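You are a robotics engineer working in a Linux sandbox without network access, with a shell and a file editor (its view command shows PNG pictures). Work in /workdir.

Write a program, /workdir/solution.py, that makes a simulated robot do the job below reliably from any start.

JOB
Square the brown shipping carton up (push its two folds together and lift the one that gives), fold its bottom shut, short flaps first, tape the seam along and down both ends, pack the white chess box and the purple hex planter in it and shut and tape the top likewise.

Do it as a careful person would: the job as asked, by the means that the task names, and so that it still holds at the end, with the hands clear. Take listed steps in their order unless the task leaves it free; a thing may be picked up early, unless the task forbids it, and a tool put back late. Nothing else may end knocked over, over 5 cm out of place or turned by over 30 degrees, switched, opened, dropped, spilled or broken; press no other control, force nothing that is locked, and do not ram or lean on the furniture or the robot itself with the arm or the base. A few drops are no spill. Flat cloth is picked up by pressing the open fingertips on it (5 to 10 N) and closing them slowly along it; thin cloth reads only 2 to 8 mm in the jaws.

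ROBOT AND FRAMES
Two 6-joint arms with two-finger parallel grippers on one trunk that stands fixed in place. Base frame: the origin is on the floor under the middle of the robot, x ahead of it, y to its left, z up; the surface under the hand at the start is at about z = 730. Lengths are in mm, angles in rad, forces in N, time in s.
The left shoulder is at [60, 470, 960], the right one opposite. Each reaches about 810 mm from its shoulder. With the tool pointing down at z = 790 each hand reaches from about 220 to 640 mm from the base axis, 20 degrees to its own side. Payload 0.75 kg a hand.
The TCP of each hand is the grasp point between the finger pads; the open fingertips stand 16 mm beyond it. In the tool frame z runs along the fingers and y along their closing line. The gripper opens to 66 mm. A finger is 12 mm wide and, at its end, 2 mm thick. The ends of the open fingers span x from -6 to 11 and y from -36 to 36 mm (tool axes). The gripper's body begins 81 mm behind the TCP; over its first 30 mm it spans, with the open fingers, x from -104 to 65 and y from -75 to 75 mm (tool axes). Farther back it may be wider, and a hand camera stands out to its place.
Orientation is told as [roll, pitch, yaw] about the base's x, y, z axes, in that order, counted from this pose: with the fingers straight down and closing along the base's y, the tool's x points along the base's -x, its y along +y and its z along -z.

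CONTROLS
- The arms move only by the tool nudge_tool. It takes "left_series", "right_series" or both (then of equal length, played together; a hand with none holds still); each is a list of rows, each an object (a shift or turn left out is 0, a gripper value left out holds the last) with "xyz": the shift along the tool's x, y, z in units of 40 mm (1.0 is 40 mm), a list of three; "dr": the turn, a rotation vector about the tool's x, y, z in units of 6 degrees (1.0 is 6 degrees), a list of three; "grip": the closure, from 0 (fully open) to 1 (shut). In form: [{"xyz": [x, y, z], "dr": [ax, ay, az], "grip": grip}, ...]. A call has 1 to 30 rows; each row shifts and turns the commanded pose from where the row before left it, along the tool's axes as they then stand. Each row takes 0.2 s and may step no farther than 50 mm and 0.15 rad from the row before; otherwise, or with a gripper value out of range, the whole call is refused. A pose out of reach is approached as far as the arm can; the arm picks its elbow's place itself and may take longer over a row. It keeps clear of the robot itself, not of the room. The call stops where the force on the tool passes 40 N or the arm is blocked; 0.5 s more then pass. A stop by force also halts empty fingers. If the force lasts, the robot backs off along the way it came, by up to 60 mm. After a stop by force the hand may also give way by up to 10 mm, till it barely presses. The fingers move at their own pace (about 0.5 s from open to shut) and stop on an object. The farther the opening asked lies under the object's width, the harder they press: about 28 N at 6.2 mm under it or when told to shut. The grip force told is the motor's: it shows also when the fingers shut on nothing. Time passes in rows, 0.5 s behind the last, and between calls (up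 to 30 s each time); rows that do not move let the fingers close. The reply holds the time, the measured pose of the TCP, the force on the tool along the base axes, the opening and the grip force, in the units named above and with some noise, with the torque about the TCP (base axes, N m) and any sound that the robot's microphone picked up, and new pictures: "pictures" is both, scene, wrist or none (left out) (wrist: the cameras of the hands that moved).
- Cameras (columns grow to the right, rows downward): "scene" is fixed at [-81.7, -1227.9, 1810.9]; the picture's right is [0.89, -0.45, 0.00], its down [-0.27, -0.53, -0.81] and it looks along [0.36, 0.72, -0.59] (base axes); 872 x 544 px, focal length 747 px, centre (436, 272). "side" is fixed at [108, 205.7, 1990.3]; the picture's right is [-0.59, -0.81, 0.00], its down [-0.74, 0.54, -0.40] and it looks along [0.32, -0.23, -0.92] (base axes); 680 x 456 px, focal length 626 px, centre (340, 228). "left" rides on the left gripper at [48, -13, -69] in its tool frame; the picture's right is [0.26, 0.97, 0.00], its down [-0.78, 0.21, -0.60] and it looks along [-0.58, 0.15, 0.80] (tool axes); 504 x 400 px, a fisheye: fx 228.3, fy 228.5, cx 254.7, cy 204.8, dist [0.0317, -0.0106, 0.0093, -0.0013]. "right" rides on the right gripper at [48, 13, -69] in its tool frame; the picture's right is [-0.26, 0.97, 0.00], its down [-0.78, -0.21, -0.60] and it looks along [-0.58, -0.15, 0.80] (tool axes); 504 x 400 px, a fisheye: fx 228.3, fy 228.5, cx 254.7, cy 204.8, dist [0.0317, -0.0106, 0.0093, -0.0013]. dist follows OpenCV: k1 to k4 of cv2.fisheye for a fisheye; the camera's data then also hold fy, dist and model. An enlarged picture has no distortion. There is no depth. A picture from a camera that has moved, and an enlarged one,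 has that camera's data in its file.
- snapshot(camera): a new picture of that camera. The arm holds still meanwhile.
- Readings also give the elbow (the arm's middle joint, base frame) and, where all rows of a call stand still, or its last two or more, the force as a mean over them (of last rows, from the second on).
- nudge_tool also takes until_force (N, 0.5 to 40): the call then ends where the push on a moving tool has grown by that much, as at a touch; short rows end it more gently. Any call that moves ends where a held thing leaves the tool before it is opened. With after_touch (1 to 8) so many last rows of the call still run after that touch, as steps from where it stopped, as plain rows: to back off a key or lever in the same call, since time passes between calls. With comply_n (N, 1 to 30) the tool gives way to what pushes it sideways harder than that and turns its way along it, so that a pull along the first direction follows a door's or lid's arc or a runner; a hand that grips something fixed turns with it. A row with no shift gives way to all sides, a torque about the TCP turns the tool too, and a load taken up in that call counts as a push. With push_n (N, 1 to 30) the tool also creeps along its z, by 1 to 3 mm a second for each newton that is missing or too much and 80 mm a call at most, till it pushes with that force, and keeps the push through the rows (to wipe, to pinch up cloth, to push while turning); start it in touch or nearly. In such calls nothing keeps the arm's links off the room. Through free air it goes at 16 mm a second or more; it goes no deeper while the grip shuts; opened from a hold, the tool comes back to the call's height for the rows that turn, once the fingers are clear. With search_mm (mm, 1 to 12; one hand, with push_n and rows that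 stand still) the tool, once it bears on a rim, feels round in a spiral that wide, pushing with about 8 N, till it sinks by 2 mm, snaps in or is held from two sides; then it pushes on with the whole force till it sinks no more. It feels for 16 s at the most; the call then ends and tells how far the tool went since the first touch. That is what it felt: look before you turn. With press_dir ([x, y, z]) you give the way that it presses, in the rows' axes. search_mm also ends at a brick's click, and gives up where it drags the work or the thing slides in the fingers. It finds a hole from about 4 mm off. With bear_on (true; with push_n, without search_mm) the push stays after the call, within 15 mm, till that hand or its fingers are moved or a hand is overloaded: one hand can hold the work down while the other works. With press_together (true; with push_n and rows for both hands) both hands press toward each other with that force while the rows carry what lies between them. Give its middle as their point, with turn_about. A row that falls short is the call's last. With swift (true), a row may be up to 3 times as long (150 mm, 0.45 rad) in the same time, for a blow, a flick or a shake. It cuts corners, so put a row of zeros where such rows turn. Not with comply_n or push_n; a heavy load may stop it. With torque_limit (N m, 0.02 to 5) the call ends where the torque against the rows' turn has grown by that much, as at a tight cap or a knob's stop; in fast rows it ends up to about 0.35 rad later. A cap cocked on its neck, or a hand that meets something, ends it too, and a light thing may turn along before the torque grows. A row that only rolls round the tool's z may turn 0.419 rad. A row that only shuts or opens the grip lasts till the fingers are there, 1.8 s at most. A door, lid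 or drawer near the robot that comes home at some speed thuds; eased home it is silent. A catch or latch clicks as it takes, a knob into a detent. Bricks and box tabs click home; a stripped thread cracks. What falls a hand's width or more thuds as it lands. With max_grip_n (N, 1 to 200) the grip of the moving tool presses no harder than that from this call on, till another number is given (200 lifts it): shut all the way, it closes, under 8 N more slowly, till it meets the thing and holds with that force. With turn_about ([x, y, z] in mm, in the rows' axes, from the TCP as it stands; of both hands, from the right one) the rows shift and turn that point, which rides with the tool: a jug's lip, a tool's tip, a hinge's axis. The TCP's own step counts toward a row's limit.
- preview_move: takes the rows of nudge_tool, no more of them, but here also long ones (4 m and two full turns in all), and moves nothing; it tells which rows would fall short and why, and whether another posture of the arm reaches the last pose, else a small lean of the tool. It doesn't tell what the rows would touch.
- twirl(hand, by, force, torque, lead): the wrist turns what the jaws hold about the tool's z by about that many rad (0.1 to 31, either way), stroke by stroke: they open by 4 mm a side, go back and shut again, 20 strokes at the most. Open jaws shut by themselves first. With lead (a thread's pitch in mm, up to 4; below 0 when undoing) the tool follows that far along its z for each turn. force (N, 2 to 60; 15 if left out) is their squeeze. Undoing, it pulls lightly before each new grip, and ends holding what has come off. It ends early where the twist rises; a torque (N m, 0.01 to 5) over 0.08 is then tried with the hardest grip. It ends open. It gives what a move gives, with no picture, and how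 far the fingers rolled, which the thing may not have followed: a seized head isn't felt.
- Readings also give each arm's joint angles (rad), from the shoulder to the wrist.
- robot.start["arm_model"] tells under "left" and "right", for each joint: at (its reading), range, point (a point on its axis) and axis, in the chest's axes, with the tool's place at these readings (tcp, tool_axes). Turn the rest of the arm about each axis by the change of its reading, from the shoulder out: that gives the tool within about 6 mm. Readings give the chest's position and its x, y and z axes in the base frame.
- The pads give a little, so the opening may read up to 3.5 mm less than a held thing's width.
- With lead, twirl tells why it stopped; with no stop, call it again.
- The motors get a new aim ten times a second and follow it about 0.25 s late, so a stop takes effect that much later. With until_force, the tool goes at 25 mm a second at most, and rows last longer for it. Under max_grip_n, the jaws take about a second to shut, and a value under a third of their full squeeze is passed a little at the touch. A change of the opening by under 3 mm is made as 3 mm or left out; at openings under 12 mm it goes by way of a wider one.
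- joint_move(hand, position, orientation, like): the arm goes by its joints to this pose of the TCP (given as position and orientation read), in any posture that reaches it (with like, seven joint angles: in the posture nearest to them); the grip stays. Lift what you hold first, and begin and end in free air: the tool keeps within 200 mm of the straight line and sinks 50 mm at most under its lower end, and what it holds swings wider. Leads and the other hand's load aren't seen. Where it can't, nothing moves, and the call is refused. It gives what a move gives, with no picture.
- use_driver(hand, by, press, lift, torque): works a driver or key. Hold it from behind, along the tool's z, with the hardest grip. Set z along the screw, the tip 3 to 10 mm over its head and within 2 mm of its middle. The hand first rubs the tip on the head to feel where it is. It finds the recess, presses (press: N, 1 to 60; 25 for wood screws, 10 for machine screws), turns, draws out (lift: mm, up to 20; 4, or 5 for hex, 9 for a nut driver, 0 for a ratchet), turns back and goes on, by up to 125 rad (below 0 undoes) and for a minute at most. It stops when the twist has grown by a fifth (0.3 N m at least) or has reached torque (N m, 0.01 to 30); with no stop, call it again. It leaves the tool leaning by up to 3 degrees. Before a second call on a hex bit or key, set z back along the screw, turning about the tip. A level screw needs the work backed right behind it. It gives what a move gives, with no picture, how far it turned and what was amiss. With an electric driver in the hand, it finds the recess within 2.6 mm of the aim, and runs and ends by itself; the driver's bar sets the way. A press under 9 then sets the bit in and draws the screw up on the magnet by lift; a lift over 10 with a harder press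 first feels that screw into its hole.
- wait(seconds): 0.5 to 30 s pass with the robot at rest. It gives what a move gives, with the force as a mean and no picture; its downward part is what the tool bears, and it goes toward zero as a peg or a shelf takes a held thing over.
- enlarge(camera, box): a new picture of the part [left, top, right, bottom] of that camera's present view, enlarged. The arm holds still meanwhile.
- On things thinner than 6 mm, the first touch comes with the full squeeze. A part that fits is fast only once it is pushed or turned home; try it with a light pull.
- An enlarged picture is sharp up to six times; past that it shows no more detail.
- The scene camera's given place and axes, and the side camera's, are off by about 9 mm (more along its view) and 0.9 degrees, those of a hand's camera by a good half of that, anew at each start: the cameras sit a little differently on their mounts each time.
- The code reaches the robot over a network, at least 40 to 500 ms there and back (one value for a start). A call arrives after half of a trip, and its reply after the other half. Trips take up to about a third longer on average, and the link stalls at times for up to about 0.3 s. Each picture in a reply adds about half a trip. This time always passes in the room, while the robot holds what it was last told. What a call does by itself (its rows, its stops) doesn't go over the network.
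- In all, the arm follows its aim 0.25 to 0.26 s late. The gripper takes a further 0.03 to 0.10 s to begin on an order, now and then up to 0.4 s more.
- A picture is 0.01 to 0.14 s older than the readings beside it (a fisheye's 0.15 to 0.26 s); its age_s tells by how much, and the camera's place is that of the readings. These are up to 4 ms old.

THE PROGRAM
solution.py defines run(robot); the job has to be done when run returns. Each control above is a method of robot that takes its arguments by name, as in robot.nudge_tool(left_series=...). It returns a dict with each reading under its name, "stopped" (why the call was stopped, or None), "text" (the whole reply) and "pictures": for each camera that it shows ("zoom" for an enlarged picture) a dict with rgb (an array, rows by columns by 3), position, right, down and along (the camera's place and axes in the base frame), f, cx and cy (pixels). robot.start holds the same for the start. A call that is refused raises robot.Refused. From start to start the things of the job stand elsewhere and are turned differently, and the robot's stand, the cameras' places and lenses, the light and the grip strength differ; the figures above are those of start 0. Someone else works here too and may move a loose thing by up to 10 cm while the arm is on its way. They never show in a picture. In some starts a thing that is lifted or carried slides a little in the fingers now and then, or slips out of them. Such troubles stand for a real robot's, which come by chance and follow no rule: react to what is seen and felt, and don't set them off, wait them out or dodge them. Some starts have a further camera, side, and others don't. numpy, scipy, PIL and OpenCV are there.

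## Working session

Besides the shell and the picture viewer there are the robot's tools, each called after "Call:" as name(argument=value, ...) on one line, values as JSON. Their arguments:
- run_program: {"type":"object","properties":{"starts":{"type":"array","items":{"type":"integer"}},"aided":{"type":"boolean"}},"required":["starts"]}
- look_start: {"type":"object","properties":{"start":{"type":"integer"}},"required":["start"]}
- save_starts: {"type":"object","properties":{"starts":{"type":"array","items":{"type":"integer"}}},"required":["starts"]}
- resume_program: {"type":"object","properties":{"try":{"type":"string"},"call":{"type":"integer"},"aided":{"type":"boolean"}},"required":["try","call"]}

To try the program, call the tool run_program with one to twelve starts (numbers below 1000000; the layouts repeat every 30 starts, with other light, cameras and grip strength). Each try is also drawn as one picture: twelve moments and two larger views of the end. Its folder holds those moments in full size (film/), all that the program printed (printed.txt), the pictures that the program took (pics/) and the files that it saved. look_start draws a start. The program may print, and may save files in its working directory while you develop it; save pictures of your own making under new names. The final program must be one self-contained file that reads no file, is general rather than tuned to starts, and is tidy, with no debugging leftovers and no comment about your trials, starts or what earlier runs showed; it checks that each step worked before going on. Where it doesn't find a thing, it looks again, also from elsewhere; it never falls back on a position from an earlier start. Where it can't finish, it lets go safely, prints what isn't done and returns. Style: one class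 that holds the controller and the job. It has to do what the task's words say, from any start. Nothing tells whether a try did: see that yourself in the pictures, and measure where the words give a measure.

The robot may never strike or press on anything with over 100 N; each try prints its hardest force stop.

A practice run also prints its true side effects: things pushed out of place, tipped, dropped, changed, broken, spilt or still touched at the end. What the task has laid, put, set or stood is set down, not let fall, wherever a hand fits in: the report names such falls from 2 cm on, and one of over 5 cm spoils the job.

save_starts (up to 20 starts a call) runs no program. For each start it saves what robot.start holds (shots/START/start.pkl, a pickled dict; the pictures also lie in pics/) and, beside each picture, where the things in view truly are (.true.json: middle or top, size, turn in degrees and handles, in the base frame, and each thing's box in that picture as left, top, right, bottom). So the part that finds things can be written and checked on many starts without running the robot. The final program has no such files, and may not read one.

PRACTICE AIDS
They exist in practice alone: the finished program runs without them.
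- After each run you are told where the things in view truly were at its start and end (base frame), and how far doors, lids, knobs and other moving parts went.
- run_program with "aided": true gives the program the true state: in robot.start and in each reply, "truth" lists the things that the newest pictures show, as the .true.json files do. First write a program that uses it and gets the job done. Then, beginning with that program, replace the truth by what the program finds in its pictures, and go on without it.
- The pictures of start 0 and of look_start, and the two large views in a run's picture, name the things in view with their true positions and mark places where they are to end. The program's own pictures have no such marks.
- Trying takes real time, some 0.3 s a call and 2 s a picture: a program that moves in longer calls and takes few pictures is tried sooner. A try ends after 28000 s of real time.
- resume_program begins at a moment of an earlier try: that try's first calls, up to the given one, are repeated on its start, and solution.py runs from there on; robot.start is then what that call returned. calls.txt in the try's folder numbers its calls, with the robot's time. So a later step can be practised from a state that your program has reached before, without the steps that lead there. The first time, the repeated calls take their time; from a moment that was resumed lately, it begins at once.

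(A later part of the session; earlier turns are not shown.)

View /workdir/view/a.png

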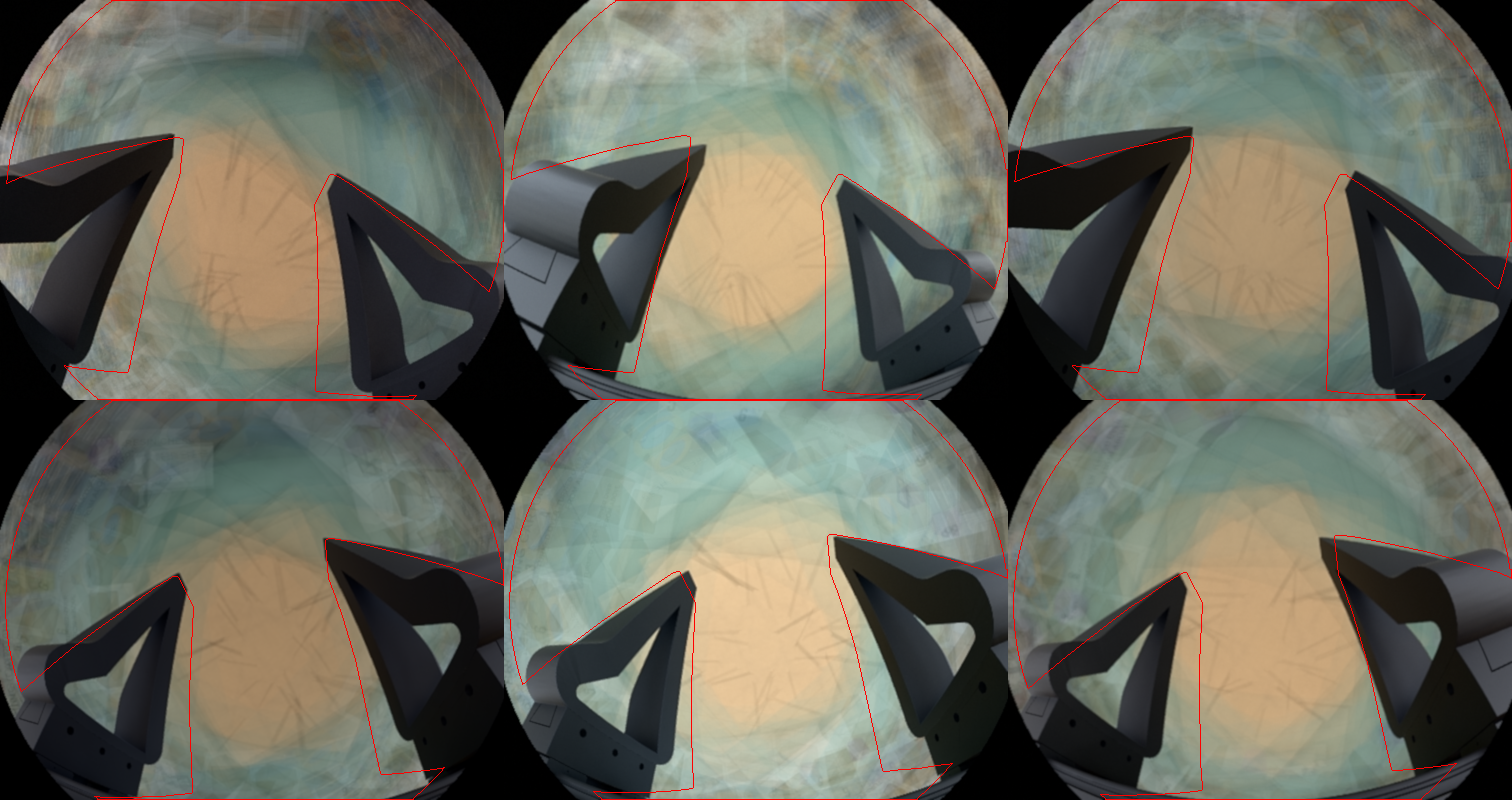

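```bash
cd /workdir && ls && ls src dev tests tools && cat src/00_head.py src/10_arm.py
```

```text
dev
pics
runs
shots
solution.py
src
start0
tests
tools
view
dev:
__pycache__
cam.py
clear.py
data.py
fake.py
flip.py
gun.py
hook.py
lib.py
off.py
steps.py

src:
00_head.py
10_arm.py
20_see.py
99_tail.py

tests:
common.py
flip.py
t.py
v.py

tools:
bird.py
build
handgrid.py
ident.py
lg
mont.py
summ.py
"""Squares a flat carton, shuts and tapes its bottom, packs it, and shuts and tapes its top.

Lengths are in mm, forces in N; angles are in degrees unless they belong to a joint.
"""
from collections import namedtuple
from itertools import product
from types import SimpleNamespace

import cv2
import numpy as np
from scipy.optimize import least_squares
from scipy.spatial.transform import Rotation

X, Y, Z = np.eye(3)
LEVEL = np.array([1.0, 1.0, 0.0])
DOWN = np.diag([-1.0, 1.0, -1.0])
HANDS = ("left", "right")

# A pose of the TCP, with the closure of the grip and the force with which the hand is to push there.
Way = namedtuple("Way", "p R grip push", defaults=(None, None))


def vec(*values):
    return np.array(values if len(values) > 1 else values[0], float)


def norm(v):
    return float(np.linalg.norm(v))


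def unit(v):
    return vec(v) / norm(v)


def sin(degrees):
    return np.sin(np.radians(degrees))


def cos(degrees):
    return np.cos(np.radians(degrees))


def wrap(degrees, period=360.0):
    return (degrees + period / 2) % period - period / 2


def heading(v):
    return float(np.degrees(np.arctan2(v[1], v[0])))


def toward(degrees):
    return vec(cos(degrees), sin(degrees), 0)


def spin(rotation_vector):
    return cv2.Rodrigues(vec(rotation_vector))[0]


def turn(axis, degrees):
    return spin(unit(axis) * np.radians(degrees))


def twist(R):
    return Rotation.from_matrix(R).as_rotvec()


def frame(z, y):
    """The rotation whose z axis is z and whose y axis is as near to y as can be."""
    z = unit(z)
    y = unit(y - z * (y @ z))
    return np.column_stack([np.cross(y, z), y, z])


class CartonPacker:
    """The controller of the two arms, the vision, and the job."""

    # ------------------------------------------------------------------ the arms

    SHOULDER = {"left": vec(60, 470, 960), "right": vec(60, -470, 960)}
    UPPER_ARM, FOREARM, HAND, ELBOW_OFFSET = 305.94, 300.0, 200.0, 0.1974
    JOINT_LOW = vec(-3.054, -1.815, 0.035, -3.054, -1.832, -3.054)
    JOINT_HIGH = vec(3.054, 1.2217, 3.106, 3.054, 2.199, 3.054)
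    STIFFNESS = vec(43, 265, 227, 10.4, 37.1, 10.4)  # N m per rad
    FRICTION = vec(4.5, 10, 9.5, 3.5, 3, 6) / 1000  # rad by which a joint trails its aim
    UNBORNE = vec(0, 11, 6, 2, 3, 0)  # weight at the hand that each joint's motor doesn't make up for
    FINGERTIP = vec(2.5, 0, 16)

    def __init__(self, robot):
        self.robot = robot
        self.reading = dict(robot.start)
        self.pictures = dict(robot.start["pictures"])
        self.sounds = []
        self.aim = {h: self.pose(h) for h in HANDS}
        self.goal = {h: Way(*self.pose(h)) for h in HANDS}
        self.lead = {h: np.zeros(6) for h in HANDS}
        self.trim = {h: np.zeros(3) for h in HANDS}
        self.point = {h: self.FINGERTIP for h in HANDS}
        self.load = {h: None for h in HANDS}
        self.adrift = set(HANDS)

    def links(self, hand, q):
        """The point and axis of each joint, and the pose of the TCP, at these joint angles."""
        side = 1 if hand == "right" else -1
        p, R, joints = self.SHOULDER[hand], np.eye(3), []
        chain = ((side * Z, 0, 0), (Y, self.ELBOW_OFFSET, self.UPPER_ARM), (Y, -self.ELBOW_OFFSET, self.FOREARM),
                 (side * Z, 0, 0), (Y, 0, 0), (side * Z, 0, self.HAND))
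        for angle, (axis, offset, length) in zip(q, chain):
            joints.append((p, R @ axis))
            R = R @ spin(axis * (angle + offset))
            p = p + R[:, 2] * length
        return joints, p, R

    def forward(self, hand, q):
        return self.links(hand, q)[1:]

    def joints(self, hand, p, R):
        """The joint angles for a pose of the TCP, or None where the arm is too short."""
        side = 1 if hand == "right" else -1
        w = p - R[:, 2] * self.HAND - self.SHOULDER[hand]
        bend = (w @ w - self.UPPER_ARM ** 2 - self.FOREARM ** 2) / (2 * self.UPPER_ARM * self.FOREARM)
        if abs(bend) > 0.985:
            return None
        elbow = np.arccos(bend)
        waist = np.arctan2(w[1], w[0])
        pitch = (np.arctan2(np.hypot(w[0], w[1]), w[2])
                 - np.arctan2(self.FOREARM * np.sin(elbow), self.UPPER_ARM + self.FOREARM * bend))
        M = (spin(Z * waist) @ spin(Y * (pitch + elbow))).T @ R
        return vec(side * waist, pitch - self.ELBOW_OFFSET, elbow + self.ELBOW_OFFSET,
                   side * np.arctan2(M[1, 2], M[0, 2]), np.arccos(np.clip(M[2, 2], -1, 1)),
                   side * np.arctan2(M[2, 1], -M[2, 0]))

    def margin(self, hand, ways):
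        """How far, in rad, the joints stay from their limits and from a wrist flip along these poses."""
        Q = [self.joints(hand, w[0], w[1]) for w in ways]
        if any(q is None for q in Q):
            return -9.0
        Q = vec(Q)
        if len(Q) > 1 and np.abs(np.diff(Q, axis=0)).max() > 2.5:
            return -1.0
        return min((Q - self.JOINT_LOW).min(), (self.JOINT_HIGH - Q).min(), Q[:, 4].min() - 0.15)

    def pose(self, hand):
        R = Rotation.from_euler("xyz", self.reading[hand + "_orientation"]).as_matrix() @ DOWN
        return vec(self.reading[hand + "_position"]), R

    def width(self, hand):
        return self.reading[hand + "_width"]

    def call(self, name, **arguments):
        reply = getattr(self.robot, name)(**arguments)
        self.reading.update(reply)
        self.pictures.update(reply.get("pictures") or {})
        self.sounds += [line for line in reply.get("text", "").split("\n") if line.startswith("heard")]
        return reply

    def yielding(self, hand, q, way):
        """The joint offsets that make up for the arm's sag and its load, and bring about the wanted push."""
        joints, p, R = self.links(hand, q)

        def torques(point, force):
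            return vec([np.cross(axis, p + R @ point - at) @ force for at, axis in joints]) / 1000

        torque = torques(-100 * Z, Z) * self.UNBORNE
        if self.load[hand] is not None:
            torque += torques(self.load[hand][0], Z * self.load[hand][1])
        if way.push is not None:
            torque += torques(self.point[hand], way.push)
        return torque / self.STIFFNESS

    def between(self, hand, a, b, share, by_joints):
        """The pose that lies this share of the way from a to b."""
        if by_joints:
            qa, qb = self.joints(hand, a.p, a.R), self.joints(hand, b.p, b.R)
            if qa is None or qb is None:
                raise RuntimeError(f"the {hand} hand can't reach {b.p.round()}")
            p, R = self.forward(hand, qa + (qb - qa) * share)
        else:
            p, R = a.p + (b.p - a.p) * share, a.R @ spin(twist(a.R.T @ b.R) * share)
        pushes = [np.zeros(3) if w.push is None else w.push for w in (a, b)]
        return Way(p, R, b.grip, pushes[0] + (pushes[1] - pushes[0]) * share)

    def sample(self, routes, step, by_joints):
        """Cuts the hands' routes into equally many poses that lie at most step apart."""
        poses = {h: [] for h in routes}
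        last = {h: self.goal[h] for h in routes}
        for i in range(max(map(len, routes.values()))):
            ends = {h: Way(*route[min(i, len(route) - 1)]) for h, route in routes.items()}
            count = 1
            for h, end in ends.items():
                probe = [self.between(h, last[h], end, k / 6, by_joints) for k in range(7)]
                for a, b in zip(probe, probe[1:]):
                    count = max(count, 6 * norm(b.p - a.p) / step, 6 * norm(twist(a.R.T @ b.R)) / 0.135,
                                6 * norm(b.push - a.push) / 4)
            count = int(np.ceil(count - 1e-6))
            for h, end in ends.items():
                poses[h] += [self.between(h, last[h], end, (k + 1) / count, by_joints) for k in range(count)]
            last = ends
        return poses

    def aims(self, hand, poses):
        """What has to be commanded for the soft, sticking joints to pass through these poses."""
        before = self.joints(hand, self.goal[hand].p, self.goal[hand].R)
        lead, aims = self.lead[hand], []
        for way in poses:
            q = self.joints(hand, way.p, way.R)
            trimmed = self.joints(hand, way.p + self.trim[hand], way.R)
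            if q is None or trimmed is None or np.abs(q - before).max() > 1.2:
                raise RuntimeError(f"the {hand} hand can't reach {way.p.round()}")
            lead = np.clip(lead + 4 * (q - before), -self.FRICTION, self.FRICTION)
            aimed = trimmed + lead + self.yielding(hand, q, way)
            limited = np.clip(aimed, self.JOINT_LOW + 0.01, self.JOINT_HIGH - 0.01)
            if np.abs(limited - aimed).max() > 0.08:
                raise RuntimeError(f"the {hand} hand can't reach {way.p.round()}")
            aims.append(Way(*self.forward(hand, limited), way.grip))
            before = q
        return aims, lead

    def move(self, left=None, right=None, step=42.0, by_joints=False, look=False, **options):
        """Moves one hand or both through the given poses; tells whether they got to the end."""
        routes = {h: r if isinstance(r, list) else [r] for h, r in zip(HANDS, (left, right)) if r is not None}
        poses = self.sample(routes, step, by_joints)
        planned = {h: self.aims(h, poses[h]) for h in routes}
        rows, reached = {h: [] for h in routes}, []
        last = {h: Way(*self.aim[h]) for h in routes}
        for ends in zip(*(planned[h][0] for h in routes)):
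            ends = dict(zip(routes, ends))
            count = int(1 + max(max(norm(e.p - last[h].p) / 49, norm(twist(last[h].R.T @ e.R)) / 0.148)
                                for h, e in ends.items()))
            for k in range(count):
                for h, end in ends.items():
                    a, b = last[h], self.between(h, last[h], end, 1 / (count - k), False)
                    row = {"xyz": (a.R.T @ (b.p - a.p) / 40).tolist(),
                           "dr": (np.degrees(twist(a.R.T @ b.R)) / 6).tolist()}
                    rows[h].append(row if b.grip is None else {**row, "grip": float(b.grip)})
                    last[h] = b
                reached.append(dict(last))
        for first in range(0, len(reached), 30):
            series = {h + "_series": rows[h][first:first + 30] for h in routes}
            final = first + 30 >= len(reached)
            reply = self.call("nudge_tool", pictures="wrist" if look and final else "none", **series, **options)
            if reply["stopped"] or "out of reach" in reply["text"] or "fell short" in reply["text"]:
                for h in routes:
                    self.aim[h], self.goal[h] = self.pose(h), Way(*self.pose(h))
                    self.lead[h], self.trim[h] = np.zeros(6), np.zeros(3)
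                    self.adrift.add(h)
                return False
            for h in routes:
                self.aim[h] = reached[first:first + 30][-1][h][:2]
        for h in routes:
            self.goal[h], self.lead[h] = poses[h][-1], planned[h][1]
        return True

    def anchor(self):
        """Commands a pose in absolute terms for each hand whose aim is no longer known exactly."""
        for hand in sorted(self.adrift):
            p, R = self.aim[hand]
            try:
                self.call("joint_move", hand=hand, position=p.tolist(),
                          orientation=Rotation.from_matrix(R @ DOWN).as_euler("xyz").tolist())
                self.adrift.discard(hand)
            except self.robot.Refused:
                continue

    def lag(self, hand):
        """How far the hand's working point still is from where it was sent."""
        p, R = self.pose(hand)
        goal = self.goal[hand]
        return goal.p + goal.R @ self.point[hand] - p - R @ self.point[hand]

    def shifted(self, hand, by=(0, 0, 0), grip=None):
        return Way(self.goal[hand].p + vec(by), self.goal[hand].R, grip)

    def grip(self, hand, closure, **options):
        return self.move(**{hand: self.goal[hand]._replace(grip=closure)}, **options)
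```

```bash
cd /workdir && cat src/20_see.py src/99_tail.py dev/hook.py dev/off.py dev/data.py tools/build tools/lg
```

```text
    # ------------------------------------------------------------------ the cameras

    # Corners of a finger in the tool's axes, for the finger on the +y side when it is shut.
    FINGER = vec((-6, 0, 16), (11, 0, 16), (-6, 2, 16), (11, 2, 16), (-34, 0, -58), (31, 0, -58), (-28, 32, -58),
                 (24, 32, -58), (-20, 40, -70), (20, 40, -70))

    @staticmethod
    def project(view, points):
        """Pixels of points in the base frame."""
        d = (points - view.position) @ view.axes
        radius = np.hypot(d[..., 0], d[..., 1]) + 1e-9
        angle = np.arctan2(radius, d[..., 2])
        return view.centre + view.focal * d[..., :2] * (np.interp(angle, *view.lens) / radius)[..., None]

    @staticmethod
    def rays(view, pixels):
        """Unit directions, in the base frame, that these pixels look along."""
        d = (pixels - view.centre) / view.focal
        radius = np.hypot(d[..., 0], d[..., 1]) + 1e-9
        angle = np.interp(radius, *view.lens[::-1])
        return np.concatenate([d * (np.sin(angle) / radius)[..., None], np.cos(angle)[..., None]], -1) @ view.axes.T

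    @staticmethod
    def pick(image, pixels):
        """Values of an image between its pixels."""
        flat = pixels.reshape(-1, 2).astype(np.float32)
        padded = np.resize(flat, (-(-len(flat) // 256), 256, 2))
        values = cv2.remap(image, padded, None, cv2.INTER_LINEAR, borderMode=cv2.BORDER_CONSTANT)
        return values.reshape(-1, *image.shape[2:])[:len(flat)].reshape(*pixels.shape[:-1], *image.shape[2:])

    def develop(self, hand, picture, pose, width):
        """A hand's picture with its camera's data and the maps that the searches work on."""
        angles = np.linspace(0, 1.9, 400)
        lens = (angles, angles * (1 + sum(k * angles ** (2 * i + 2) for i, k in enumerate(picture["dist"]))))
        axes = Rotation.from_matrix(np.column_stack([picture[k] for k in ("right", "down", "along")])).as_matrix()
        view = SimpleNamespace(hand=hand, position=vec(picture["position"]), axes=axes, lens=lens, pose=pose,
                               focal=vec(picture["f"], picture["fy"]), centre=vec(picture["cx"], picture["cy"]))
        view.rgb = cv2.GaussianBlur(np.asarray(picture["rgb"], np.float32), (0, 0), 0.7)
        view.light = np.log(view.rgb.mean(2) + 12)
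        soft = cv2.GaussianBlur(view.rgb, (0, 0), 0.7) + 10
        view.warm = (2 * soft[..., 0] - soft[..., 1] - soft[..., 2]) / soft.sum(2)
        rows, columns = view.light.shape
        grid = np.stack(np.meshgrid(np.arange(columns), np.arange(rows)), -1)
        hidden = np.uint8(np.linalg.norm((grid - view.centre) / view.focal, axis=-1) > 1.1)
        for side in (1, -1):
            corners = pose[0] + ((self.FINGER + Y * width / 2) * vec(1, side, 1)) @ pose[1].T
            lines = np.linspace(corners[:, None] + 0 * corners[None], corners[None] + 0 * corners[:, None], 9)
            for outline in self.project(view, lines).transpose(1, 2, 0, 3):
                for a, b in zip(outline, np.roll(outline, 1, 0)):
                    cv2.fillPoly(hidden, [np.int32(np.concatenate([a, b[::-1]]))], 1)
        view.clear = np.float32(cv2.dilate(hidden, np.ones((3, 3), np.uint8)) == 0)
        return view


def run(robot):
    CartonPacker(robot).run()

# ---- development only
import sys, os, json, pickle, time, copy, glob, traceback
sys.path.insert(0,'/workdir/dev')
import lib as L
from lib import I, log, A
np.set_printoptions(precision=2, suppress=True, linewidth=200)
class Dev(CartonPacker):
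    SKIP=('robot','reading','pictures','truth','fresh','n','states','t0')
    def __init__(s,robot):
        s.truth={}; s.fresh={}; s.n=0; s.states=[]; s.t0=time.time(); s.take(robot.start)
        CartonPacker.__init__(s,robot)
    def restore(s,run,tag):
        for t,d in pickle.load(open(glob.glob(f'/workdir/runs/{run}*/marks.pkl')[0],'rb')):
            if t==tag: s.__dict__.update(d); s.goal={h:Way(*w) for h,w in s.goal.items()}; log('restored',tag)
    def mark(s,tag):
        s.states.append((tag,copy.deepcopy({**{k:v for k,v in s.__dict__.items() if k not in s.SKIP},'goal':{h:tuple(w) for h,w in s.goal.items()}})))
        pickle.dump(s.states,open('marks.pkl','wb')); log(f"[{s.n} t={s.reading['clock']:.1f}] ==== {tag} (real {time.time()-s.t0:.0f})")
    def take(s,r):
        if r.get('truth'):
            s.fresh={L.short(t['name']):t for t in r['truth']}; s.truth.update(s.fresh)
    def call(s,name,**k):
        s.n+=1; r=CartonPacker.call(s,name,**k); s.take(r)
        for l in r.get('text','').split('\n'):
            if l.startswith('heard') or 'out of reach' in l or 'fell short' in l: log('   ',l[:150],f"t={s.reading['clock']:.1f}")
        if r.get('stopped'): log(f"    STOP t={s.reading['clock']:.1f}",r['stopped'][:150])
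        if r.get('pictures'):
            with open('shots.txt','a') as f: print(json.dumps({'n':s.n,'clock':s.reading['clock'],'cams':list(r['pictures']),'pose':{h:[s.reading[h+k] for k in ('_position','_orientation','_width')] for h in HANDS},'aim':{h:[s.aim[h][0].tolist(),s.aim[h][1].tolist()] for h in HANDS},'truth':r.get('truth')},default=lambda a:np.asarray(a).tolist()),file=f)
        return r
    def box(s): return L.true_box(s.fresh)[:4]
    def theta(s): return L.true_box(s.fresh)[4]
    angles=L.Ctl.angles
    def st(s,tag='',hands=HANDS):
        out=f"[{s.n} t={s.reading['clock']:.1f}] {tag}"
        for h in hands: out+=f" |{h[0]} p{I(s.pose(h)[0])} lag{I(s.lag(h))} w{s.width(h):.0f}"
        log(out)
    def bs(s,tag,hands=HANDS):
        c,u,v,w=s.box(); s.st(f"{tag} {s.angles()} c{I(c)} u{I(u*100)} v{I(v*100)}",hands)
def run(robot):
    s=Dev(robot)
    try: test(s)
    except Exception: log(''.join(l for l in traceback.format_exc().splitlines(1) if '~~' not in l and '^^' not in l)[-600:])
    log(f"[{s.n} t={s.reading['clock']:.1f}] end (real {time.time()-s.t0:.0f})")
"""offline import of the built solution"""
import runpy,pickle,numpy as np,types
G=runpy.run_path('/workdir/solution.py'); globals().update(G)
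class R: start=pickle.load(open('/workdir/shots/2/start.pkl','rb'))
c=CartonPacker(R)
import json,glob,pickle,numpy as np
from PIL import Image
import lib as L
def load(run):
    d=glob.glob(f'/workdir/runs/{run}*')[0]; S=[json.loads(l) for l in open(d+'/shots.txt')]; out=[]
    for h in ('left','right'):
        fs=sorted(glob.glob(f'{d}/pics/*_{h}.png'),key=lambda f:int(f.split('/')[-1].split('_')[0])); ss=[s for s in S if h in s['cams']]
        for f,s in zip(fs[::-1],ss[::-1]):
            p=json.load(open(f[:-4]+'.json')); p['rgb']=np.array(Image.open(f).convert('RGB')); P=s['pose'][h]
            out.append(dict(hand=h,pic=p,pose=(L.A(P[0]),L.from_rpy(P[1])),width=P[2],truth={L.short(t['name']):t for t in s['truth'] or []},n=s['n'],file=f,shot=s))
    return sorted(out,key=lambda x:x['n'])
def sheet(ims,cols=3,out='/workdir/view/a.png',w=None):
    ims=[Image.fromarray(np.uint8(np.clip(i,0,255))) for i in ims]
    if w: ims=[i.resize((w,i.height*w//i.width),Image.LANCZOS) for i in ims]
    a,b=max(i.width for i in ims),max(i.height for i in ims); W=Image.new('RGB',(a*min(cols,len(ims)),b*(-(-len(ims)//cols))))
    for k,i in enumerate(ims): W.paste(i,(k%cols*a,k//cols*b))
    W.save(out)
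#!/bin/bash
# build [test.py]: the final program, or with the development hook and a test
cd /workdir
if [ -n "$1" ]; then cat $(ls src/*.py | grep -v 99_) dev/hook.py "$1" > solution.py; else cat src/*.py > solution.py; fi
python3 -c "import ast;ast.parse(open('solution.py').read())" && wc -l solution.py
#!/usr/bin/env python3
"""log of a run, with the numbers of calls.txt"""
import sys,glob,re
d=sorted(glob.glob('/workdir/runs/'+(sys.argv[1] if len(sys.argv)>1 else '')+'*'))[-1]
T=[(float(l.split()[1]),l.split()[0]) for l in open(d+'/calls.txt') if l[:1].isdigit()]
print(d)
for l in open(d+'/log.txt'):
    m=re.match(r'\[\d+ t=([\d.]+)\]',l)
    if m and T: l='['+min(T,key=lambda x:abs(x[0]-float(m.group(1))))[1]+' '+m.group(1)+']'+l[m.end():]
    print(l.rstrip())
```

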